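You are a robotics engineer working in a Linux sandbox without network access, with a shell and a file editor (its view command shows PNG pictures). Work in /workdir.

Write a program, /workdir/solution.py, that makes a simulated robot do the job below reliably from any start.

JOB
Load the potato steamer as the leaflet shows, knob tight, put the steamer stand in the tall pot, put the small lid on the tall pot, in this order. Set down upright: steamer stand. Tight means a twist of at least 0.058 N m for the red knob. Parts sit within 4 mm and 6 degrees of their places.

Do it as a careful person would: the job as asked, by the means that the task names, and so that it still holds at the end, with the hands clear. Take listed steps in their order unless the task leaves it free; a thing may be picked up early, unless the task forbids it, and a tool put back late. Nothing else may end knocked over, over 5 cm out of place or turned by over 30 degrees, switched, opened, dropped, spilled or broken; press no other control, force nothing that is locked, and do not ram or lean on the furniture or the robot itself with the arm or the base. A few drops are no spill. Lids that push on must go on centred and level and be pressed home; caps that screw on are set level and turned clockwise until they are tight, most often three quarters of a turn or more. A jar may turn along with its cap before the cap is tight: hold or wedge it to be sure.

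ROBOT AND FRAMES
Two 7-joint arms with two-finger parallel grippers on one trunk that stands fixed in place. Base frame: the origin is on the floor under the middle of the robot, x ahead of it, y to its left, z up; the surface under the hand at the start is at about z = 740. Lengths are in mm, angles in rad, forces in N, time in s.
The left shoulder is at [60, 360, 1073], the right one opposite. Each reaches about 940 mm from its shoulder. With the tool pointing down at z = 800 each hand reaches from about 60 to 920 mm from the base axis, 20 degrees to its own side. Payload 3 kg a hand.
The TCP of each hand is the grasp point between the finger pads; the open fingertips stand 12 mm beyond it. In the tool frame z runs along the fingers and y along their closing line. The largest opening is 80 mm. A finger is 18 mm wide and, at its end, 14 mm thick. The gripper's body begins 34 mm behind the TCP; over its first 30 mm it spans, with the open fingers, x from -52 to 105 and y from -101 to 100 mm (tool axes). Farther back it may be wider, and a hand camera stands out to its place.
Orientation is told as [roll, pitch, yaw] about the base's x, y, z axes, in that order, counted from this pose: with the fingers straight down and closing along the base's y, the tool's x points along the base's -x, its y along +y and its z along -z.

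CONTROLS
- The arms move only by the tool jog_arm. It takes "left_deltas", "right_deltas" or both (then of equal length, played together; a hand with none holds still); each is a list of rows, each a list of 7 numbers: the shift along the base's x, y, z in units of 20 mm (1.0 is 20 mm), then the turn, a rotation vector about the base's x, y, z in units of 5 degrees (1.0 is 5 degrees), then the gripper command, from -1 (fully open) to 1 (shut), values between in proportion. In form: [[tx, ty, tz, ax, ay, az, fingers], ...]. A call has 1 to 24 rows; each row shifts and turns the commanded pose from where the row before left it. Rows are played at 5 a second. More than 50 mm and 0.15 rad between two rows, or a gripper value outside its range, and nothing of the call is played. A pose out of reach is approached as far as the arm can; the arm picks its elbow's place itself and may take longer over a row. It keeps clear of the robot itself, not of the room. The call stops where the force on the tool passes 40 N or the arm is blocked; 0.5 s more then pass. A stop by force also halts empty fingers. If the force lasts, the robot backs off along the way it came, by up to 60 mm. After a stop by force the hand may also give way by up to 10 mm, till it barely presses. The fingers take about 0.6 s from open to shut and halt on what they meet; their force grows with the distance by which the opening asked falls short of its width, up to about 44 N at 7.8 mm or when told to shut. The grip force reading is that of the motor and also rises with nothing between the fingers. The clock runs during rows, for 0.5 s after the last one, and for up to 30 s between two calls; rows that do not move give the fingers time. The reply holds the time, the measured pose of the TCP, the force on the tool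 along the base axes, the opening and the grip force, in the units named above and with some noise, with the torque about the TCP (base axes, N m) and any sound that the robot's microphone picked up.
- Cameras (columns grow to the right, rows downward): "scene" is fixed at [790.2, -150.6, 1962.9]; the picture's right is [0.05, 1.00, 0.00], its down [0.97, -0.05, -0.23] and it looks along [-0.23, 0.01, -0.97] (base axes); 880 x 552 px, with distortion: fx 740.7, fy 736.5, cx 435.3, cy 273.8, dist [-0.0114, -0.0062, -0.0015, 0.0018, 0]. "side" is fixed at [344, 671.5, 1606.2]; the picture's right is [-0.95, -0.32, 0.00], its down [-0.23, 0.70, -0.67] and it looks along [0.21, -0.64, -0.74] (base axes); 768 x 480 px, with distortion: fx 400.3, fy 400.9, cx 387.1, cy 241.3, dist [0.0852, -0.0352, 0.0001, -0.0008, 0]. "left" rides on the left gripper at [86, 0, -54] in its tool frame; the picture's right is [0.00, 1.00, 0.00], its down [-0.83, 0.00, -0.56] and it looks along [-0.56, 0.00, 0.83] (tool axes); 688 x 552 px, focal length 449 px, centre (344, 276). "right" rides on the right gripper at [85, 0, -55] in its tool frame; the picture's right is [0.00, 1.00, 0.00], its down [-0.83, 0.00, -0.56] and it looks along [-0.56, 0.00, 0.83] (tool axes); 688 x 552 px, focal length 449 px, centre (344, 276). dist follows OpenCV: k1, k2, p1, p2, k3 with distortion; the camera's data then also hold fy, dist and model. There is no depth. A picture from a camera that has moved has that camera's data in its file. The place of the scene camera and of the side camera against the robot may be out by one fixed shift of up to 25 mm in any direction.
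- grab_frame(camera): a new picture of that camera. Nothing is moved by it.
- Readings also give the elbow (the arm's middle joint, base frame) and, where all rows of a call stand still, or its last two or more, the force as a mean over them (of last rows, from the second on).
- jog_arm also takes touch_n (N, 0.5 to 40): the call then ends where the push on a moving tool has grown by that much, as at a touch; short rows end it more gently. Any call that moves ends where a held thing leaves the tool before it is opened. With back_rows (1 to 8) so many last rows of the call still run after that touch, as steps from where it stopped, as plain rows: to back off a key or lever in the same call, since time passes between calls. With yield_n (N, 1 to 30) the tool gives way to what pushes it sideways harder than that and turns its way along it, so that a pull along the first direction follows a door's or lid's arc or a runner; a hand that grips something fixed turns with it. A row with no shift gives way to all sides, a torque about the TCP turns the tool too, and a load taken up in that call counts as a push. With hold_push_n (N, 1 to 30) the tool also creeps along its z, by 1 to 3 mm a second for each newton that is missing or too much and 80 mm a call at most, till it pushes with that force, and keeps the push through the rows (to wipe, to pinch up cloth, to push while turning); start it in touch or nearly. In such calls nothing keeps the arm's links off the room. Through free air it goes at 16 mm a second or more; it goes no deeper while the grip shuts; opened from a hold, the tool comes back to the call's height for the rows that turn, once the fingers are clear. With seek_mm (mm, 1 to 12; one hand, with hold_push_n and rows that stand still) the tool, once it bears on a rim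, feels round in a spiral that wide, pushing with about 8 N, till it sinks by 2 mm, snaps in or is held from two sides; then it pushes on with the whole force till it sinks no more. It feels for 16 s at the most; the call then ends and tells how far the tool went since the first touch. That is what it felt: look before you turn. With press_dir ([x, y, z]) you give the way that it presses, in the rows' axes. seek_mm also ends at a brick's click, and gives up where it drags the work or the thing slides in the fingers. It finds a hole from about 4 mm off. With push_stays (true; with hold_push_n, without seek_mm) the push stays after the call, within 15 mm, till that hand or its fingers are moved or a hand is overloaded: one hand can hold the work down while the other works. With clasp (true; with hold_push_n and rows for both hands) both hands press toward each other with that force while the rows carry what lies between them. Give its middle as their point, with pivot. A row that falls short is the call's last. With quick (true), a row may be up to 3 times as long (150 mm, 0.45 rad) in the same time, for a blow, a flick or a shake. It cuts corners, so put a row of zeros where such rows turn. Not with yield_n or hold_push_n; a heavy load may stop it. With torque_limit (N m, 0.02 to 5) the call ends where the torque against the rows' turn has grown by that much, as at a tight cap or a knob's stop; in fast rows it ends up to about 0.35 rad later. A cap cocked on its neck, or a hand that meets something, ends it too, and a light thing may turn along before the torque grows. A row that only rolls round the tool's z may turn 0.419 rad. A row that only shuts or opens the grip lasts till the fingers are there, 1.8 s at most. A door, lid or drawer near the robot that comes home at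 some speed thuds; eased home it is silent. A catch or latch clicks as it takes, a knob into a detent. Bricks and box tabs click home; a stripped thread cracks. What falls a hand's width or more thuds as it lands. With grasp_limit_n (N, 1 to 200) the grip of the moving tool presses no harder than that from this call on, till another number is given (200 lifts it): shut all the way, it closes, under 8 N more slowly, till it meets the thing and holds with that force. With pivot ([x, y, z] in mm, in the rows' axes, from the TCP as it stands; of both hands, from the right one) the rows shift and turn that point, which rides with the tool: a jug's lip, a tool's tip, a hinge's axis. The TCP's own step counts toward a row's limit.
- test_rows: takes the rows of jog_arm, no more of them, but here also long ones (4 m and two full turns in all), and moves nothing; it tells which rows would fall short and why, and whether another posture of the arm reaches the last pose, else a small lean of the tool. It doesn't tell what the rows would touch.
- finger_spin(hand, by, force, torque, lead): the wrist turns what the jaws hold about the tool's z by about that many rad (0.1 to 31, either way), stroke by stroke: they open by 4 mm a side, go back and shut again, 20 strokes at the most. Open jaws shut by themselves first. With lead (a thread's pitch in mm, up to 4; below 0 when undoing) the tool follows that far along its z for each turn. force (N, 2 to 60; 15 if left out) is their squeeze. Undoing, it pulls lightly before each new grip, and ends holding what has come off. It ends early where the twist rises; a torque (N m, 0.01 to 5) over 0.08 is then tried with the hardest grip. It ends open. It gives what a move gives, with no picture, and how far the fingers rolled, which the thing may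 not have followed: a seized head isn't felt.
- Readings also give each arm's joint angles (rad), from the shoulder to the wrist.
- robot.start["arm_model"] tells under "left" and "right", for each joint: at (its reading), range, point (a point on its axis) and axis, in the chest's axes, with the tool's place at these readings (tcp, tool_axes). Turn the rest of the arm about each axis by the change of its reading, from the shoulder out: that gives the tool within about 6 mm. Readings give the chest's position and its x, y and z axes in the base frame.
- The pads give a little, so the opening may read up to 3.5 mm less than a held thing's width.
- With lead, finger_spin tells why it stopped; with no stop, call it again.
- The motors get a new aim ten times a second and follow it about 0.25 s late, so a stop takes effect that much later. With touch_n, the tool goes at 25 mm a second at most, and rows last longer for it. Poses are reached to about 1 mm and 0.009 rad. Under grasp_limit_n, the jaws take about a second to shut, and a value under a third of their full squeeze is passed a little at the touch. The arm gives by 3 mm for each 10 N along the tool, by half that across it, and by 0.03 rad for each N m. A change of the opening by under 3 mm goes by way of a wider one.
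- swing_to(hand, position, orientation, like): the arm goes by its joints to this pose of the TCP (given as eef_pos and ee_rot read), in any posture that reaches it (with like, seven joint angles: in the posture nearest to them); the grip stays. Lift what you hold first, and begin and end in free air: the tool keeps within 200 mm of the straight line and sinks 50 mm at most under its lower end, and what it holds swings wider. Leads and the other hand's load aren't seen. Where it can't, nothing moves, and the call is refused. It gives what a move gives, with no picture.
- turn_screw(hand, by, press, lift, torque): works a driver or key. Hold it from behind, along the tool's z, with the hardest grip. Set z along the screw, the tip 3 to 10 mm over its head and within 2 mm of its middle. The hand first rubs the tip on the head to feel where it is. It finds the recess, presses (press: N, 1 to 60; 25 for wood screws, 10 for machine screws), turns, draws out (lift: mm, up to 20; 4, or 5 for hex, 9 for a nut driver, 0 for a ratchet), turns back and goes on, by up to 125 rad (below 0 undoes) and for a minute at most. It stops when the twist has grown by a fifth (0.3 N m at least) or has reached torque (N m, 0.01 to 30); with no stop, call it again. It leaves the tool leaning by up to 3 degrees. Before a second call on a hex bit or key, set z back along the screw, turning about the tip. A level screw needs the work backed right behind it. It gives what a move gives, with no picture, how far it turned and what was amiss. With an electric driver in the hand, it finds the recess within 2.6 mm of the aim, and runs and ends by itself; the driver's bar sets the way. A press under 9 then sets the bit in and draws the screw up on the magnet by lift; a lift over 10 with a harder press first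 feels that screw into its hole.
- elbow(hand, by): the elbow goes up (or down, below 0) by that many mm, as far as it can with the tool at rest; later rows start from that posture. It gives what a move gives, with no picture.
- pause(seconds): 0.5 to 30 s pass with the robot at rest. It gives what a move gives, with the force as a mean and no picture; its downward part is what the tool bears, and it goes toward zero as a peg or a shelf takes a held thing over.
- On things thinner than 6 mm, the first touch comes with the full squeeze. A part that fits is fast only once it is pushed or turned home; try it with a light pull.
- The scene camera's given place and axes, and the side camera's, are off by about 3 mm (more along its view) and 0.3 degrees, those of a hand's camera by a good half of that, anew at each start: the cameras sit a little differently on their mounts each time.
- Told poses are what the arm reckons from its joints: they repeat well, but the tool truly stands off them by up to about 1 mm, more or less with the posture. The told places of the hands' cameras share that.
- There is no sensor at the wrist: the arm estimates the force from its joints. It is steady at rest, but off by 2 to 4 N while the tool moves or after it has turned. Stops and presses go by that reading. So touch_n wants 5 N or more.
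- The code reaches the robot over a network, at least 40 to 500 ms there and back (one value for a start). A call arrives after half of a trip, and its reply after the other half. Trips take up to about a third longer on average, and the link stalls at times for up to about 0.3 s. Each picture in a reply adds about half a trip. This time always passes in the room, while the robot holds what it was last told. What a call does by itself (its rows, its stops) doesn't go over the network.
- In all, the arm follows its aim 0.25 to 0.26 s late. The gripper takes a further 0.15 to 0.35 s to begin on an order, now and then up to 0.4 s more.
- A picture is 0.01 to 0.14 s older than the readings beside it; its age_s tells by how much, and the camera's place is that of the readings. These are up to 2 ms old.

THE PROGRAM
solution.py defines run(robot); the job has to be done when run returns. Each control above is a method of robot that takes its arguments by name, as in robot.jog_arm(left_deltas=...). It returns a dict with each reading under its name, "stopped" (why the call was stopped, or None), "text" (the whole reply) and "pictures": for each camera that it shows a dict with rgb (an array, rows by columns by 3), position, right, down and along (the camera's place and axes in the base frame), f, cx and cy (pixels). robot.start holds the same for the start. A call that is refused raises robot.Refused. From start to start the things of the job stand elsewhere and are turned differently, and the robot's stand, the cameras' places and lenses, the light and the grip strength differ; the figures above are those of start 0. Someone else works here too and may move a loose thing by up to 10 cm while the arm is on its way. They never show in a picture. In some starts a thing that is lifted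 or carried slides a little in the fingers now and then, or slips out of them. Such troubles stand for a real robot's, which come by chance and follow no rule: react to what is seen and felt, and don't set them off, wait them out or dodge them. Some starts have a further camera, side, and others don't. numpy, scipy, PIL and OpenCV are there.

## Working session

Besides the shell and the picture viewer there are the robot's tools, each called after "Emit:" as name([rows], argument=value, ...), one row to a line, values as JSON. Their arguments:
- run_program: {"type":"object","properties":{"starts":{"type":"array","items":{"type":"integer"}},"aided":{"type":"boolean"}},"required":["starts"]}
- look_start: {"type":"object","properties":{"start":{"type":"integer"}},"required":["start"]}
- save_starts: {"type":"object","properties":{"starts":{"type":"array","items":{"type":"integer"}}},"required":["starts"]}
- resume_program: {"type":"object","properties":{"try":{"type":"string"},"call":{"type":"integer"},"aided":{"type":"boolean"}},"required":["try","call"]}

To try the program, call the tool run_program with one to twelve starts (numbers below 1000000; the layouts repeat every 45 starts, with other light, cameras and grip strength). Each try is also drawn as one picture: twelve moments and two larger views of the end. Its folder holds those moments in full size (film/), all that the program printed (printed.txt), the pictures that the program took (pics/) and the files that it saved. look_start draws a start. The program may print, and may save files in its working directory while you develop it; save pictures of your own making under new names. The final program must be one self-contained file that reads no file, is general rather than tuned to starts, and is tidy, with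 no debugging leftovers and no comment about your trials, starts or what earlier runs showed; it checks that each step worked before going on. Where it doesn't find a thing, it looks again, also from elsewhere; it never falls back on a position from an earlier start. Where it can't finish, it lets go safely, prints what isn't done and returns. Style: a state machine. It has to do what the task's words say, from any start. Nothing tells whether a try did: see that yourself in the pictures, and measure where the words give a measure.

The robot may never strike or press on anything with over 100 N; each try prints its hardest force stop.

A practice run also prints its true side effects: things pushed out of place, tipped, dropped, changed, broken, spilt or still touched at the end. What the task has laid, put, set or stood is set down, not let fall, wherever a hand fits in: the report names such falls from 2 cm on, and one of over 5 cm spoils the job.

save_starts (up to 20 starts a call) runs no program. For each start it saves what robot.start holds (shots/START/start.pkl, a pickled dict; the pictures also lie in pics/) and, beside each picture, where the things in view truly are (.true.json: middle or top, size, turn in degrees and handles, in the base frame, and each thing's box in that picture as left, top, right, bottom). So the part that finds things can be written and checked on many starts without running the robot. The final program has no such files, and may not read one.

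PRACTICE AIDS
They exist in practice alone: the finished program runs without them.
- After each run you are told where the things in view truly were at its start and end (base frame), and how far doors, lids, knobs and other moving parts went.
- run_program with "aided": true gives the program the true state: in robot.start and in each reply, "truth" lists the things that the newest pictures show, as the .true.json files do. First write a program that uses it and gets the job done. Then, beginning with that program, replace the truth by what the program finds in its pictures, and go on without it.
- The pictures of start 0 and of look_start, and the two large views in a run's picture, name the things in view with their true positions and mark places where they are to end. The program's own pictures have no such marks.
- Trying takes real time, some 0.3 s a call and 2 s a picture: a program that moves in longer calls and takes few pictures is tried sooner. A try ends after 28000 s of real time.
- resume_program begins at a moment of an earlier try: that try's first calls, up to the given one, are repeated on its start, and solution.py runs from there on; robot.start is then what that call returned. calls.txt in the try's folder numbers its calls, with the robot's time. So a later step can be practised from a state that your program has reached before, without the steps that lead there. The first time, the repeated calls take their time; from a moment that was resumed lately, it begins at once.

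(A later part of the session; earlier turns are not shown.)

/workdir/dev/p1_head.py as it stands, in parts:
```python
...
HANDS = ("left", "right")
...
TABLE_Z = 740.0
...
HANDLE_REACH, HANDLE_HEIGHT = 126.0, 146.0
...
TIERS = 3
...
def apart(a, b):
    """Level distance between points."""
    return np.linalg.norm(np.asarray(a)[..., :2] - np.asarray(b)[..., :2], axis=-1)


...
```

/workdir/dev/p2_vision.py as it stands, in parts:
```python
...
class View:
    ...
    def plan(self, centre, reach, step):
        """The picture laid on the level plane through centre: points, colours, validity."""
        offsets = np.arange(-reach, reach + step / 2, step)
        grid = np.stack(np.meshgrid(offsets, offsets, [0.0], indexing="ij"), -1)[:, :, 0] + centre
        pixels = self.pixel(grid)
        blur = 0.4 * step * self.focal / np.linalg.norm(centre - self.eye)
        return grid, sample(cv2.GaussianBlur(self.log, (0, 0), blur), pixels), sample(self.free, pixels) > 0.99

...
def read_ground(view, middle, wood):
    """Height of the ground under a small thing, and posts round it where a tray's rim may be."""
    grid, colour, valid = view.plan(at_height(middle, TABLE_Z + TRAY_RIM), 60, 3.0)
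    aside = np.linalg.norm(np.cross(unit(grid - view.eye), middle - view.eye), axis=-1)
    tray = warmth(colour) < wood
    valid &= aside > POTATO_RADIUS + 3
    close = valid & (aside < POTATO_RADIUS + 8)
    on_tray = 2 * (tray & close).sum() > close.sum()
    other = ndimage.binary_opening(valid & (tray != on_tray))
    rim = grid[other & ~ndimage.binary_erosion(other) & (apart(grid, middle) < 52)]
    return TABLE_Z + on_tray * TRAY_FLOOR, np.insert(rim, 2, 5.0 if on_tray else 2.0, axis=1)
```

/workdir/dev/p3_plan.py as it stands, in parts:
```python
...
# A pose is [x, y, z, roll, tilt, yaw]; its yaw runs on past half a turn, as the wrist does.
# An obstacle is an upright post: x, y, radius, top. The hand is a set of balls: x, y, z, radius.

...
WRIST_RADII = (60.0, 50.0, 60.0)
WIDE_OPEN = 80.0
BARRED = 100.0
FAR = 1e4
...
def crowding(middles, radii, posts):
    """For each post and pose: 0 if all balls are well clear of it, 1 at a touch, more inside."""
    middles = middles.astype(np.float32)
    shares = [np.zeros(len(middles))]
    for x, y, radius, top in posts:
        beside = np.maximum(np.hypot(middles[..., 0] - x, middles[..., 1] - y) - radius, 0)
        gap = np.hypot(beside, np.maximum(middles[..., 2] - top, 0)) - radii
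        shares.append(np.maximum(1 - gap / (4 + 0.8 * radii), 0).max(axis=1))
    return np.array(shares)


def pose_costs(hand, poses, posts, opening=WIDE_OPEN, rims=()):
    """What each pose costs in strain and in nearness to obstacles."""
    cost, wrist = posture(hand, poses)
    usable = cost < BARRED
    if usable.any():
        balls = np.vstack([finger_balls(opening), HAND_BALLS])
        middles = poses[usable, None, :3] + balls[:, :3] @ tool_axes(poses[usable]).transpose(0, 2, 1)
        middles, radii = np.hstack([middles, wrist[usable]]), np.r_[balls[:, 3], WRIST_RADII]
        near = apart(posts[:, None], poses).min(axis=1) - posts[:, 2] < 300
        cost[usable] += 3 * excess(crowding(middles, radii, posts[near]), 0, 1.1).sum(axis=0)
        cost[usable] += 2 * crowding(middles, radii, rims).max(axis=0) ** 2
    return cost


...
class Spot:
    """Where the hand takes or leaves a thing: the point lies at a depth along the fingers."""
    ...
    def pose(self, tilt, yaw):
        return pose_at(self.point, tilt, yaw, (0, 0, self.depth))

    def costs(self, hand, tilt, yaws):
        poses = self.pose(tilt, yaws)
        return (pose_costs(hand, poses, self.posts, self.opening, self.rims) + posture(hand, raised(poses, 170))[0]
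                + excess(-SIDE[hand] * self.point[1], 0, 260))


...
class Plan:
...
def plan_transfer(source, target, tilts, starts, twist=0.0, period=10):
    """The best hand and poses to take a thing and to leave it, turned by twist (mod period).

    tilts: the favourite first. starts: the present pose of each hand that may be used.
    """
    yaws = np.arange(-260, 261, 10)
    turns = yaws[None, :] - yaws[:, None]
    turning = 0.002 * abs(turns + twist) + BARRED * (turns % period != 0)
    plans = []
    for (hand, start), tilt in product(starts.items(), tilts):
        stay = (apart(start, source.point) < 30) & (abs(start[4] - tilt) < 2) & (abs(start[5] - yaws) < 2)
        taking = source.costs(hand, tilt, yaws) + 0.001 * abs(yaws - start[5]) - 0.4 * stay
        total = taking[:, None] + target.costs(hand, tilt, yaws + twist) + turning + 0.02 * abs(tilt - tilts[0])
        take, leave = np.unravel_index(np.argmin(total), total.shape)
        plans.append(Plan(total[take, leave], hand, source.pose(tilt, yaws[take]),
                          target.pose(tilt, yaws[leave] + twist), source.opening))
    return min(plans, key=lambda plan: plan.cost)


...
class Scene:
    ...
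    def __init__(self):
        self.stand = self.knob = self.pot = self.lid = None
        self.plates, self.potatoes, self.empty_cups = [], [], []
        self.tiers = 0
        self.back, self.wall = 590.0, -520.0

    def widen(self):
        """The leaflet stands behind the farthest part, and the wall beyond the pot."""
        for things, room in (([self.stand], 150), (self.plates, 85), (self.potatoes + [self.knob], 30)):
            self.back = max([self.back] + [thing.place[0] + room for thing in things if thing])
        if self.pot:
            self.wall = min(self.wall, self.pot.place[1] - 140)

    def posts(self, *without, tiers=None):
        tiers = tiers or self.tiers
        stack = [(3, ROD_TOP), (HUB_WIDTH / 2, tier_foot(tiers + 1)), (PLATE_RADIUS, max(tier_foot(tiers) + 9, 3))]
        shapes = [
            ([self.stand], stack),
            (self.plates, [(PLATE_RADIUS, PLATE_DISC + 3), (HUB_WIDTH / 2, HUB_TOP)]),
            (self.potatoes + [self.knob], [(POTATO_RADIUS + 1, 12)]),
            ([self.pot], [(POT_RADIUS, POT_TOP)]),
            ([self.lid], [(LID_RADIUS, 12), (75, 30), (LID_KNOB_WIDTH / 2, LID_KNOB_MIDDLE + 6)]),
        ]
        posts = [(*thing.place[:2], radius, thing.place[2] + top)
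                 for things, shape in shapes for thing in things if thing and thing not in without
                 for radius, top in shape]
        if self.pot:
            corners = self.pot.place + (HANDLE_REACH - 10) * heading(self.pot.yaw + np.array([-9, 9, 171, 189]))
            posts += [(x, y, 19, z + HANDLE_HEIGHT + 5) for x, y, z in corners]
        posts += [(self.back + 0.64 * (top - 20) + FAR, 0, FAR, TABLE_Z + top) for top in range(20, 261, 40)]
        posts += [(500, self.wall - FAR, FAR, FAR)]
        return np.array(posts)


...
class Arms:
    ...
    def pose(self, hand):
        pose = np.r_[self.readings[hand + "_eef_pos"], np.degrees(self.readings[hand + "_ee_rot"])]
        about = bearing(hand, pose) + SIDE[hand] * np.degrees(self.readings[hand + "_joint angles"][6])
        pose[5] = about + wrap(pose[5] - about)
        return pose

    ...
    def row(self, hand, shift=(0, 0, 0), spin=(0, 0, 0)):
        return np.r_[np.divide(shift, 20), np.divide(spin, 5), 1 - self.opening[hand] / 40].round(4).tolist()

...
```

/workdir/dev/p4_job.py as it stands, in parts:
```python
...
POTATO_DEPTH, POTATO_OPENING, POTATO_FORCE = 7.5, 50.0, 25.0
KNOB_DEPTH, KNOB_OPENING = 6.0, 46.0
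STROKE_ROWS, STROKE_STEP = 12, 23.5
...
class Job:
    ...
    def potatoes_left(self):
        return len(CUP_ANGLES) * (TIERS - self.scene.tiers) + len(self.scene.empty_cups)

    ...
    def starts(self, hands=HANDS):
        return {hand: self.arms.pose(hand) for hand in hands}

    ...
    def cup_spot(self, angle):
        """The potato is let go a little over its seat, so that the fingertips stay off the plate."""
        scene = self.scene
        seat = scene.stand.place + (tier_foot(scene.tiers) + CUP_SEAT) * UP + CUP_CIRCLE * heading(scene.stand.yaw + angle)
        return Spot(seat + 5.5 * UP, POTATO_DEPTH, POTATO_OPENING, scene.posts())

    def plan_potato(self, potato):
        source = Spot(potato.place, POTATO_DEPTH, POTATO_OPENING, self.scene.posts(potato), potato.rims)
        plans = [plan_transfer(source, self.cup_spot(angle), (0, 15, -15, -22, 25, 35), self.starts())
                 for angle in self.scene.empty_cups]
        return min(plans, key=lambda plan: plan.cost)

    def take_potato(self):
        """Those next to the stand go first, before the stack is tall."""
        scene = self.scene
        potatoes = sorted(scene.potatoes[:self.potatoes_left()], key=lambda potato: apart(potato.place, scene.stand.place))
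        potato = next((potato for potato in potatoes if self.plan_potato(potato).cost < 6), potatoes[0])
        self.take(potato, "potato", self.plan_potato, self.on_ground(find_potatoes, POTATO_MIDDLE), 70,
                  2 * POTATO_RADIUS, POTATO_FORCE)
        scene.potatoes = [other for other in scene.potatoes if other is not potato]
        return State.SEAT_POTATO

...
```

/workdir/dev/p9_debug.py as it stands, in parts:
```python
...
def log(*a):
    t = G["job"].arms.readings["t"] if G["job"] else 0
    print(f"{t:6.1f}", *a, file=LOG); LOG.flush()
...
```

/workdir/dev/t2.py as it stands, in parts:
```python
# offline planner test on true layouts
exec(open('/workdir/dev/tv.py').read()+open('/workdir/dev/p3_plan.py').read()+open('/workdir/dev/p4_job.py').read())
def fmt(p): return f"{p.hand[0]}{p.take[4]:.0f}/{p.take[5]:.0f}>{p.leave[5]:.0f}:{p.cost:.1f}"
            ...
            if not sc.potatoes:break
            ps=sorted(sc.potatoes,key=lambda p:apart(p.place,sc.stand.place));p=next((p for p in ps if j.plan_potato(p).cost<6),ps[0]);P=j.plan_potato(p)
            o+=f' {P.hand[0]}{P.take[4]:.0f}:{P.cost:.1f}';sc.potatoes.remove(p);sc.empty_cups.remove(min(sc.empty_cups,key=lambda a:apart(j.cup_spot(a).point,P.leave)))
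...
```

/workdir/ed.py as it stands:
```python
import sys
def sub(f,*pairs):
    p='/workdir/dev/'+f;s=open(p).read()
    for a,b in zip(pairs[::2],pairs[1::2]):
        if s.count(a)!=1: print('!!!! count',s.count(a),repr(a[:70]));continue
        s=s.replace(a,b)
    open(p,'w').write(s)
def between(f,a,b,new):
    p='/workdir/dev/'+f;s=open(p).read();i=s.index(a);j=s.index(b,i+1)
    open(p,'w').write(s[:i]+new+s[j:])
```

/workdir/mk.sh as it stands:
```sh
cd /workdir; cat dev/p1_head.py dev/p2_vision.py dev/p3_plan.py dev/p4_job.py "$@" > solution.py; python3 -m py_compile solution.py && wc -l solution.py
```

```bash
cd /workdir && python3 - <<'E'
from ed import *
sub('p3_plan.py',"# An obstacle is an upright post: x, y, radius, top. The hand is a set of balls: x, y, z, radius.",
"# An obstacle is an upright post: x, y, radius, top, and how far it is drawn out both ways along y.\n# The hand is a set of balls: x, y, z, radius.",
"""    for x, y, radius, top in posts:
        beside = np.maximum(np.hypot(middles[..., 0] - x, middles[..., 1] - y) - radius, 0)""",
"""    for x, y, radius, top, stretch in posts:
        beside = np.maximum(np.hypot(middles[..., 0] - x, np.maximum(abs(middles[..., 1] - y) - stretch, 0)) - radius, 0)""",
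"- posts[:, 2] < 300","- posts[:, 2] - posts[:, 4] < 300",
"radius, thing.place[2] + top)","radius, thing.place[2] + top, 0)","z + HANDLE_HEIGHT + 5)","z + HANDLE_HEIGHT + 5, 0)",
"(self.back + 0.64 * (top - 20) + FAR, 0, FAR, TABLE_Z + top) for top in range(20, 261, 40)]","(self.back + 15 + 0.64 * top, self.middle + 120, 15, TABLE_Z + top, 230) for top in range(10, 251, 40)]",
"(500, self.wall - FAR, FAR, FAR)","(500, self.wall - FAR, FAR, FAR, 0)",
"self.back, self.wall = 590.0, -520.0","self.back, self.middle, self.wall = 590.0, 0.0, -520.0",
"""        if self.pot:
            self.wall""","""        if self.stand and not self.middle:
            self.middle = self.stand.place[1]
        if self.pot:
            self.wall""",
"    middles = middles.astype(np.float32)\n","")
sub('p2_vision.py',"np.insert(rim, 2, 5.0 if on_tray else 2.0, axis=1)","[(x, y, 5 if on_tray else 2, z, 0) for x, y, z in rim]")
between('p4_job.py',"    def plan_potato(","        self.take(potato,",'''    def potato_spot(self, potato, tiers=None):
        return Spot(potato.place, POTATO_DEPTH, POTATO_OPENING, self.scene.posts(potato, tiers=tiers), potato.rims)

    def plan_potato(self, potato):
        plans = [plan_transfer(self.potato_spot(potato), self.cup_spot(angle), POTATO_TILTS, self.starts())
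                 for angle in self.scene.empty_cups]
        return min(plans, key=lambda plan: plan.cost)

    def take_potato(self):
        """Those that a tall stack would make hard to reach go first."""
        def ease_later(potato):
            spot = self.potato_spot(potato, TIERS)
            return -min(spot.costs(hand, tilt, YAWS).min() for hand, tilt in product(HANDS, POTATO_TILTS))

        scene = self.scene
        potatoes = sorted(scene.potatoes[:self.potatoes_left()], key=ease_later)
        potato = next((potato for potato in potatoes if self.plan_potato(potato).cost < 8), potatoes[-1])
''')
sub('p4_job.py',"KNOB_DEPTH, KNOB_OPENING = ","POTATO_TILTS = (0, 15, -15, -22, 25, 35)\nKNOB_DEPTH, KNOB_OPENING = ")
between('p3_plan.py',"    yaws = np.arange(-260","    return min(plans",'''    turns = YAWS[None, :] - YAWS[:, None]
    turning = 0.002 * abs(turns + twist) + BARRED * (turns % period != 0)
    plans = []
    for (hand, start), tilt in product(starts.items(), tilts):
        stay = (apart(start, source.point) < 30) & (abs(start[4] - tilt) < 2) & (abs(start[5] - YAWS) < 2)
        taking = source.costs(hand, tilt, YAWS) + 0.001 * abs(YAWS - start[5]) - 0.4 * stay
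        total = taking[:, None] + target.costs(hand, tilt, YAWS + twist) + turning + 0.02 * abs(tilt - tilts[0])
        take, leave = np.unravel_index(np.argmin(total), total.shape)
        plans.append(Plan(total[take, leave], hand, source.pose(tilt, YAWS[take]),
                          target.pose(tilt, YAWS[leave] + twist), source.opening))
''')
sub('p3_plan.py',"WIDE_OPEN = 80.0\n","YAWS = np.arange(-260, 261, 10)\nWIDE_OPEN = 80.0\n")
sub('t2.py',"key=lambda p:apart(p.place,sc.stand.place));p=next((p for p in ps if j.plan_potato(p).cost<6),ps[0])","key=lambda p:-min(j.potato_spot(p,3).costs(h,t,YAWS).min() for h,t in product(HANDS,POTATO_TILTS)));p=next((p for p in ps if j.plan_potato(p).cost<8),ps[-1])")
E
python3 dev/t2.py 27 29 2 > /tmp/o1 2>&1 & python3 dev/t2.py 5 7 25 > /tmp/o2 2>&1; wait; cat /tmp/o1 /tmp/o2; sh mk.sh dev/p9_debug.py
```

```text
27: K l0/0>0:1.9 | P l45/20>82:0.2 l-22:0.8 r25:1.3 r35:2.8 | P l42/-80>-138:0.4 l0:0.7 l-22:0.8 r-22:1.4 | P l45/20>82:0.2 l15:0.6 l-15:0.8 r-22:1.5 | S r-22/10>-60:1.3 L r-10/0>-50:0.6 8s
29: K l0/0>0:1.6 | P l45/-110>-142:0.3 l35:5.0 r-15:1.0 l-15:0.9 | P l45/-10>64:0.2 l0:0.6 r0:0.7 r15:0.8 | P l42/-80>-140:0.4 r25:0.8 r15:0.5 r-15:1.2 | S r0/0>0:0.1 L r-10/-40>-70:0.5 7s
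2: K r0/0>0:102.8 F l32/0>0:2.2 | P l45/0>-60:0.1 r15:1.6 l25:1.1 r15:1.2 | P l45/30>-30:0.1 r35:1.1 l15:0.6 l25:0.9 | P l45/0>-60:0.1 r25:0.8 l25:0.8 l15:0.6 | S r16/20>20:0.4 L r10/20>20:0.3 9s
5: K l0/-220>-190:202.9 F l22/50>30:0.5 | P l45/0>59:0.1 l35:4.7 l15:1.9 l15:0.6 | P l45/-90>58:0.4 l15:0.6 l0:0.2 r15:0.8 | P l45/0>59:0.1 l15:0.4 r-15:0.7 l0:0.5 | S r-8/0>-70:0.6 L r-10/0>-70:0.7 9s
7: K l0/-130>-130:1.7 | P l45/20>80:0.2 l-22:5.2 r25:0.9 r-22:0.9 | P l45/20>80:0.2 r25:1.0 l0:0.5 r-22:0.9 | P l42/-80>-140:0.4 l0:0.7 l15:0.7 r-15:1.0 | S r16/170>70:0.9 L r-10/-20>-70:0.6 8s
25: K l0/0>0:101.6 F l22/0>0:0.5 | P l45/0>60:0.1 r-15:2.4 l-15:2.8 r15:1.7 | P l45/90>61:0.2 r0:0.6 l0:0.3 l15:0.6 | P l45/90>59:0.2 r15:0.6 r-15:0.6 l0:0.7 | S r-8/0>-70:0.7 L r-10/0>-70:0.7 9s
1517 solution.py
```

Emit:
run_program(starts=[0,1,4,6], aided=true)

```text
start 0: the program ran to its end; ended at 932 s after 415 calls; force stops 0; side effects: none; picture: runs/012_start0/film.png
truly, at the start (base frame, mm): steamer stand middle [603.0, 8.0, 819.0], turned -86.0 degrees; steaming plate middle [513.0, 361.0, 765.0], turned -92.0 degrees; scrubbed potato middle [489.0, 48.0, 754.0], turned 27.0 degrees; scrubbed potato middle [447.0, -10.0, 754.0], turned 105.0 degrees; scrubbed potato middle [445.0, -127.0, 758.0], turned 149.0 degrees; steaming plate middle [470.0, 191.0, 765.0], turned -90.0 degrees; scrubbed potato middle [757.0, 22.0, 754.0], turned -70.0 degrees; scrubbed potato middle [704.0, 32.0, 754.0], turned 179.0 degrees; scrubbed potato middle [404.0, -217.0, 754.0], turned 7.0 degrees; steaming plate middle [681.0, 183.0, 765.0], turned 83.0 degrees; scrubbed potato middle [501.0, -120.0, 758.0], turned -169.0 degrees; scrubbed potato middle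 [454.0, -277.0, 754.0], turned -8.0 degrees; scrubbed potato middle [532.0, -230.0, 758.0], turned 83.0 degrees; red knob middle [431.0, 46.0, 753.0], turned -175.0 degrees; tall pot middle [549.0, -470.0, 824.0], turned -129.0 degrees; small lid middle [705.0, -190.0, 771.0], turned 1.0 degrees
truly, at the end (base frame, mm): steamer stand middle [602.0, 8.0, 819.0], turned -172.0 degrees; steaming plate middle [602.0, 8.0, 865.0], turned 134.0 degrees; scrubbed potato middle [594.0, 48.0, 777.0], turned -120.0 degrees; scrubbed potato middle [641.0, -1.0, 818.0], turned 68.0 degrees; scrubbed potato middle [572.0, -22.0, 860.0], turned 59.0 degrees; steaming plate middle [602.0, 9.0, 823.0], turned 136.0 degrees; scrubbed potato middle [572.0, -22.0, 776.0], turned -48.0 degrees; scrubbed potato middle [641.0, -3.0, 776.0], turned 90.0 degrees; scrubbed potato middle [592.0, 48.0, 818.0], turned 57.0 degrees; steaming plate middle [603.0, 9.0, 781.0], turned 15.0 degrees; scrubbed potato middle [575.0, -21.0, 819.0], turned 125.0 degrees; scrubbed potato middle [593.0, 52.0, 860.0], turned -53.0 degrees; scrubbed potato middle [645.0, -6.0, 860.0], turned 35.0 degrees; red knob middle [602.0, 8.0, 899.0], turned 138.0 degrees; tall pot middle [549.0, -470.0, 824.0], turned -129.0 degrees; small lid middle [705.0, -190.0, 771.0], turned 1.0 degrees
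Could not put the potato in a cup: the thing slipped out of the fingers.
Could not put the potato in a cup: the thing slipped out of the fingers.
Could not put the stand in the pot: the pot is not where it was expected.
Could not check what is on the stand: the stand is not where it was expected.
Could not put the stand in the pot: the pot is not where it was expected.
Could not check what is on the stand: a potato is not in its cup.
Could not look over the table: not found: potatoes.
Could not look over the table: not found: potatoes.
Could not look over the table: not found: potatoes.
Could not look over the table: not found: potatoes.
Could not look over the table: not found: potatoes.
Not done: 3 potato(es) not loaded, stand not in the pot, lid not on the pot.

start 1: the program ran to its end; ended at 843 s after 381 calls; force stops 0; side effects: none; picture: runs/012_start1/film.png
truly, at the start (base frame, mm): steamer stand middle [591.0, 64.0, 819.0], turned 17.0 degrees; steaming plate middle [460.0, 415.0, 765.0], turned -90.0 degrees; scrubbed potato middle [443.0, -60.0, 758.0], turned -177.0 degrees; scrubbed potato middle [424.0, -4.0, 754.0], turned -153.0 degrees; scrubbed potato middle [358.0, -148.0, 754.0], turned -114.0 degrees; steaming plate middle [460.0, 245.0, 765.0], turned -90.0 degrees; scrubbed potato middle [412.0, 102.0, 754.0], turned -174.0 degrees; scrubbed potato middle [460.0, -125.0, 758.0], turned -82.0 degrees; scrubbed potato middle [521.0, -187.0, 758.0], turned 67.0 degrees; steaming plate middle [620.0, 415.0, 765.0], turned -90.0 degrees; scrubbed potato middle [360.0, -13.0, 754.0], turned 112.0 degrees; scrubbed potato middle [377.0, -230.0, 754.0], turned -67.0 degrees; scrubbed potato middle [711.0, 78.0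, 754.0], turned -20.0 degrees; red knob middle [683.0, 205.0, 757.0], turned -101.0 degrees; tall pot middle [568.0, -365.0, 824.0], turned -98.0 degrees; small lid middle [670.0, -140.0, 771.0], turned -90.0 degrees
truly, at the end (base frame, mm): steamer stand middle [591.0, 63.0, 819.0], turned -49.0 degrees; steaming plate middle [592.0, 63.0, 865.0], turned -97.0 degrees; scrubbed potato middle [575.0, 101.0, 776.0], turned 153.0 degrees; scrubbed potato middle [578.0, 101.0, 818.0], turned -154.0 degrees; scrubbed potato middle [635.0, 54.0, 818.0], turned -172.0 degrees; steaming plate middle [592.0, 63.0, 781.0], turned -99.0 degrees; scrubbed potato middle [563.0, 27.0, 776.0], turned 121.0 degrees; scrubbed potato middle [577.0, 101.0, 860.0], turned -154.0 degrees; scrubbed potato middle [565.0, 28.0, 860.0], turned -4.0 degrees; steaming plate middle [592.0, 63.0, 823.0], turned -98.0 degrees; scrubbed potato middle [633.0, 59.0, 860.0], turned 67.0 degrees; scrubbed potato middle [564.0, 28.0, 818.0], turned 156.0 degrees; scrubbed potato middle [632.0, 57.0, 776.0], turned -80.0 degrees; red knob middle [591.0, 63.0, 899.0], turned -174.0 degrees; tall pot middle [568.0, -365.0, 824.0], turned -98.0 degrees; small lid middle [670.0, -140.0, 771.0], turned -90.0 degrees
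Could not put the stand in the pot: the pot is not where it was expected.
Could not put the stand in the pot: the pot is not where it was expected.
Could not put the stand in the pot: the pot is not where it was expected.
Could not put the stand in the pot: the pot is not where it was expected.
Could not put the stand in the pot: the pot is not where it was expected.
Could not put the stand in the pot: the pot is not where it was expected.
Not done: stand not in the pot, lid not on the pot.

start 4: the program ran to its end; ended at 598 s after 277 calls; force stops 0; side effects: none; picture: runs/012_start4/film.png
truly, at the start (base frame, mm): steamer stand middle [653.0, 48.0, 819.0], turned 5.0 degrees; steaming plate middle [446.0, 422.0, 765.0], turned -88.0 degrees; scrubbed potato middle [367.0, 21.0, 754.0], turned 176.0 degrees; scrubbed potato middle [439.0, 30.0, 754.0], turned -70.0 degrees; scrubbed potato middle [405.0, -134.0, 758.0], turned -99.0 degrees; steaming plate middle [450.0, 252.0, 765.0], turned -88.0 degrees; scrubbed potato middle [375.0, 127.0, 754.0], turned -38.0 degrees; scrubbed potato middle [356.0, -189.0, 754.0], turned -5.0 degrees; scrubbed potato middle [460.0, -177.0, 758.0], turned -35.0 degrees; steaming plate middle [605.0, 426.0, 765.0], turned -88.0 degrees; scrubbed potato middle [512.0, -73.0, 758.0], turned 12.0 degrees; scrubbed potato middle [512.0, -125.0, 758.0], turned 59.0 degrees; scrubbed potato middle [540.0, 41.0, 754.0], turned 176.0 degrees; red knob middle [566.0, 290.0, 757.0], turned 109.0 degrees; tall pot middle [559.0, -400.0, 824.0], turned -13.0 degrees; small lid middle [670.0, -140.0, 771.0], turned -90.0 degrees
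truly, at the end (base frame, mm): steamer stand middle [653.0, 49.0, 819.0], turned 5.0 degrees; steaming plate middle [653.0, 50.0, 865.0], turned -30.0 degrees; scrubbed potato middle [367.0, 21.0, 754.0], turned 176.0 degrees; scrubbed potato middle [609.0, 49.0, 861.0], turned -71.0 degrees; scrubbed potato middle [610.0, 50.0, 819.0], turned 10.0 degrees; steaming plate middle [653.0, 49.0, 781.0], turned -31.0 degrees; scrubbed potato middle [671.0, 12.0, 861.0], turned 3.0 degrees; scrubbed potato middle [611.0, 49.0, 777.0], turned 125.0 degrees; scrubbed potato middle [673.0, 12.0, 819.0], turned -35.0 degrees; steaming plate middle [653.0, 50.0, 823.0], turned -30.0 degrees; scrubbed potato middle [674.0, 10.0, 777.0], turned 42.0 degrees; scrubbed potato middle [674.0, 84.0, 819.0], turned 59.0 degrees; scrubbed potato middle [675.0, 87.0, 777.0], turned -134.0 degrees; red knob middle [566.0, 290.0, 757.0], turned 109.0 degrees; tall pot middle [559.0, -400.0, 824.0], turned -13.0 degrees; small lid middle [670.0, -140.0, 771.0], turned -90.0 degrees
Could not put the potato in a cup: the stand is not where it was expected.
Could not put the potato in a cup: the stand has turned.
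Could not put the potato in a cup: the stand has turned.
Could not take a potato: the hand does not fit at the potato.
Could not take a potato: the hand does not fit at the potato.
Could not take a potato: the hand does not fit at the potato.
Could not take a potato: the hand does not fit at the potato.
Could not take a potato: the hand does not fit at the potato.
Could not take a potato: the hand does not fit at the potato.
Not done: 1 potato(es) not loaded, knob not tight, stand not in the pot, lid not on the pot.

start 6: the program ran to its end; ended at 819 s after 420 calls; force stops 0; side effects: none; picture: runs/012_start6/film.png
truly, at the start (base frame, mm): steamer stand middle [555.0, 51.0, 819.0], turned -93.0 degrees; steaming plate middle [460.0, 415.0, 765.0], turned -90.0 degrees; scrubbed potato middle [382.0, 71.0, 754.0], turned 111.0 degrees; scrubbed potato middle [389.0, -249.0, 754.0], turned 7.0 degrees; scrubbed potato middle [536.0, -256.0, 754.0], turned 8.0 degrees; steaming plate middle [460.0, 245.0, 765.0], turned -90.0 degrees; scrubbed potato middle [460.0, -73.0, 758.0], turned -129.0 degrees; scrubbed potato middle [351.0, -105.0, 754.0], turned 102.0 degrees; scrubbed potato middle [417.0, -157.0, 758.0], turned 66.0 degrees; steaming plate middle [620.0, 415.0, 765.0], turned -90.0 degrees; scrubbed potato middle [527.0, -145.0, 758.0], turned 128.0 degrees; scrubbed potato middle [665.0, 20.0, 754.0], turned 145.0 degrees; scrubbed potato middle [406.0, -3.0, 754.0], turned -152.0 degrees; red knob middle [635.0, 209.0, 757.0], turned 34.0 degrees; tall pot middle [560.0, -435.0, 824.0], turned 97.0 degrees; small lid middle [692.0, -156.0, 771.0], turned 8.0 degrees
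truly, at the end (base frame, mm): steamer stand middle [554.0, 48.0, 819.0], turned -161.0 degrees; steaming plate middle [555.0, 48.0, 865.0], turned -102.0 degrees; scrubbed potato middle [594.0, 43.0, 776.0], turned 72.0 degrees; scrubbed potato middle [536.0, 90.0, 776.0], turned 22.0 degrees; scrubbed potato middle [540.0, 89.0, 860.0], turned -85.0 degrees; steaming plate middle [554.0, 48.0, 781.0], turned 141.0 degrees; scrubbed potato middle [526.0, 17.0, 776.0], turned -161.0 degrees; scrubbed potato middle [595.0, 41.0, 860.0], turned 43.0 degrees; scrubbed potato middle [539.0, 89.0, 818.0], turned 84.0 degrees; steaming plate middle [555.0, 48.0, 823.0], turned -102.0 degrees; scrubbed potato middle [524.0, 17.0, 860.0], turned 54.0 degrees; scrubbed potato middle [595.0, 40.0, 818.0], turned 76.0 degrees; scrubbed potato middle [524.0, 15.0, 818.0], turned 137.0 degrees; red knob middle [554.0, 48.0, 899.0], turned -45.0 degrees; tall pot middle [560.0, -435.0, 824.0], turned 97.0 degrees; small lid middle [692.0, -156.0, 771.0], turned 8.0 degrees
Could not take a plate: the fingers met something beside the plate.
Could not take a potato: the hand does not fit at the potato.
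Could not put the stand in the pot: the pot is not where it was expected.
Could not put the stand in the pot: the pot is not where it was expected.
Could not put the stand in the pot: the pot is not where it was expected.
Could not put the stand in the pot: the pot is not where it was expected.
Could not put the stand in the pot: the pot is not where it was expected.
Could not put the stand in the pot: the pot is not where it was expected.
Not done: stand not in the pot, lid not on the pot.
```

```bash
cd /workdir; cat > lg.sh <<'E'
# lg.sh run from to : log between robot times
awk -v a=$2 -v b=$3 '$1>=a && $1<=b' /workdir/runs/$1/log.txt | sed -e 's/array(//g; s/np.float64//g; s/  */ /g; s/stopped in row.*was asked.*/TOUCH/' | cut -c1-${4:-210}
E
sh lg.sh 012_start1 0 76; grep -n "== SET_KNOB\|== TAKE_STAND" runs/012_start1/log.txt | head -3
```

```text
 0.0 == SURVEY (0, 9, False, False)
 1.8 move l 5 [ 459.5 279.1 1130.2 0.1 27.8 0.1] F [-0.3, -0.6, 1.4] -0.06 gap 80.0 0.1 [ 6 -9 3 117 5 99 8] 
 1.8 move r 4 [ 459.5 -290.2 1129.9 0.1 27.9 -0.1] F [1.4, 0.9, -0.6] 0.07 gap 80.0 0.1 [ 4 -9 3 117 4 99 7] 
 1.8 look 0 left
 1.8 look 1 right
 1.8 stock [] 4.7 742.0671413745731 0 [([592., 64.]), 0.65), ([ 567., -365.]), 0.94), ([ 671., -140.]), 0.84), ([684., 207.]), 0.92), ([460., 246.]), 0.69), ([460., 416.]), 0.69), ([620., 416.]), 0.62), ([ 520.
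 1.8 == CALIBRATE (0, 9, False, False)
 10.5 move l 4 [ 351.3 380.1 1128.9 -0.2 0.1 -0.1] F [-0.1, -0.5, 0.2] 0.07 gap 80.0 0.1 [ 1 -50 -4 153 -3 78 -1] 
 13.2 move r 9 [592.4 65.2 996.1 -0.4 20. 0.1] F [0.1, -1.4, -0.3] -0.02 gap 80.0 0.0 [25 40 15 70 3 87 37] 
 13.2 look 2 right
 13.2 find_bare_stand [592.1 64.2 740. ] [([591. , 63.5, 740.3]), 0.86, (0.0), (0.0), 'err', [ 0. , -0.5]))]
 17.7 move r 11 [ 351.8 -330.2 1130.7 0.3 0.2 -0. ] F [-0.6, 0.6, -0.8] 0.02 gap 80.0 0.0 [ 8 -50 -1 152 -1 78 7] 
 22.3 move l 18 [ 559. 30.5 991.3 0.2 30.1 -134.8] F [-3.6, 2.2, 8.1] 0.25 gap 80.0 0.1 [ 29 14 12 115 -41 56 -69] 
 22.3 look 3 left
 22.3 find_bare_stand [591. 63.5 740.3] [([591.9, 64.5, 740.4]), 0.92, (-0.0), (0.0), 'err', [0.9, 0.5]))]
 28.5 move l 23 [623.9 98.2 990.7 0.1 29.7 45.2] F [-2.6, -1.2, -1.7] 0.11 gap 80.0 0.0 [21 25 -5 96 29 76 51] 
 28.5 look 4 left
 28.5 find_bare_stand [591.9 64.5 740.4] [([591.3, 64.8, 740.2]), 0.91, (-0.0), (0.0), 'err', [0.3, 0.8]))]
 28.5 == TAKE_PLATE (0, 9, False, False)
 32.1 move l 9 [460.8 246.4 922.5 -0.5 45.3 -10.6] F [-2.9, 0.6, 0.3] 0.02 gap 49.9 0.1 [ 19 18 -5 118 4 89 1] 
 32.1 look 5 left
 32.1 find_plates [460.3 246.2 744.1] [([459.9, 245.8, 743.1]), 0.74, (1.2), (0.1), 'err', [-0.1, 0.8]))]
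 34.7 move l 4 [459.6 245.5 803.1 0.1 45. -9.7] F [0.2, -2.8, 0.4] -0.01 gap 49.9 0.1 [ 19 31 -4 118 5 76 1] 
 36.6 feel l 5 [460.8 245.9 780.9 0.1 45. -10.2] F [-3.0, 2.8, 0.4] 0.06 gap 49.9 0.0 [ 19 34 -4 118 5 73 1] 
 38.5 grip l 2 [460.8 246. 781. -0.1 45. -10.3] F [-4.4, 3.2, 0.6] -0.05 gap 17.0 33.0 [ 18 34 -4 118 5 73 0] 
 38.5 plan Plan(cost=(-0.28176029252929596), hand='left', take=[459.9, 245.8, 781.1, 0. , 45. , -10. ]), leave=[591.5, 64.6, 798. , 0. , 45. , 48.8]), opening=50)
 38.5 == THREAD_PLATE (0, 9, False, False)
 42.2 move l 14 [ 638.9 119.5 1059.4 0.2 11.9 49.1] F [-0.4, 3.2, -4.0] -0.25 gap 17.0 33.3 [25 17 -6 97 13 71 63] 
 42.2 look 6 left
 42.2 held [-26.2 0.1 27.4] -> [-26. 0. 27.9] [-1.4 0. 1.2] 0.64
 42.2 find_bare_stand [591.5 64.6 740. ] [([592. , 64.4, 740. ]), 0.88, (0.0), (0.0), 'err', [1. , 0.4]))]
 45.4 move l 6 [592.2 64.5 948.5 -0.6 44.8 48.3] F [-1.1, 1.3, -2.8] -0.23 gap 17.0 32.9 [18 29 -1 99 42 78 47] 
 46.5 move l 1 [593.2 65.9 942.6 -0.7 44.9 48.2] F [0.7, 2.5, -3.3] -0.16 gap 17.0 33.1 [18 30 -1 99 42 77 46] 
 54.1 feel l 29 [592.9 66. 803.2 0. 45. 49. ] F [2.2, 1.3, 1.5] -0.09 gap 17.0 33.4 [18 44 1 97 44 68 39] 
 56.6 let_go l 6 [592.3 66.1 955.2 0.1 44.9 49.1] F [2.5, 0.9, -0.9] -0.4 gap 50.1 0.0 [17 28 0 99 41 78 48] 
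 56.6 == INSPECT_STAND (1, 9, False, False)
 58.0 move l 2 [622. 98.3 960.5 0.1 30.2 49.3] F [2.3, -1.0, 1.2] -0.45 gap 50.1 0.1 [20 26 -3 99 31 71 52] 
 58.0 look 7 left
 58.0 truth [('stand', 592.0, 65.0, 819.0, 17.0, 0), ('plate', 592.0, 65.0, 781.0, -31.0, 0)]
 58.0 find_plates [592. 64.4 760. ] [([592.4, 66.4, 759.7]), 0.84, (59.6), (0.2), 'err', [0.4, 1.4]))]
 58.0 cups [([614.1, 103.5]), None, None), ([549.4, 66.6]), None, None), ([613.7, 29. ]), None, None)]
 58.0 == TAKE_POTATO (1, 9, False, False)
 63.2 move l 9 [712.2 80.7 832.8 0. 15.1 9.9] F [1.6, 1.5, 0.9] -0.09 gap 50.1 0.1 [24 54 -4 70 12 70 26] 
 63.2 look 8 left
 63.2 find_potatoes [709.8 80.7 756. ] [([710. , 78.9, 756. ]), 0.82, (0.0), (0.0), 'err', [-1. , 0.9]))]
 65.7 move l 2 [713.3 80.3 783.4 -0.1 15.1 9.9] F [0.7, 2.2, 2.3] -0.06 gap 50.1 0.0 [24 59 -3 68 12 67 25] 
 67.7 feel l 5 [712.6 79.2 761.5 0. 14.6 9.9] F [-0.3, -2.0, 1.5] 0.06 gap 50.1 0.1 [24 61 -3 67 12 65 25] 
 70.0 grip l 2 [712.6 79.2 761.5 -0.1 14.6 9.9] F [-1.2, -1.9, 1.3] 0.04 gap 29.4 22.3 [24 61 -3 67 12 65 25] 
 70.0 plan Plan(cost=(0.32021453414276124), hand='left', take=[712.8, 79.3, 761.2, 0. , 15. , 10. ]), leave=[616. , 104.1, 789.3, 0. , 15. , 20. ]), opening=50.0)
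 70.0 == SEAT_POTATO (1, 9, False, False)
 72.5 move l 8 [615.5 104.1 954.7 0.2 15.2 20.1] F [1.1, -2.3, 0.3] 0.0 gap 29.4 22.6 [ 26 24 -5 101 13 67 35] 
 72.5 look 9 left
 72.5 find_plates [592.4 66.4 760. ] [([592.6, 66. , 759.5]), 0.77, (58.8), (0.1), 'err', [0.6, 1. ]))]
 75.1 move l 4 [617.2 103. 819.3 0.2 14.8 20. ] F [0.7, -0.9, -3.2] -0.03 gap 29.4 22.1 [ 25 37 -3 103 15 53 32] 
311: 378.4 == SET_KNOB (3, 0, False, False)
417: 507.1 == TAKE_STAND (3, 0, True, False)
459: 568.3 == TAKE_STAND (3, 0, True, False)
```

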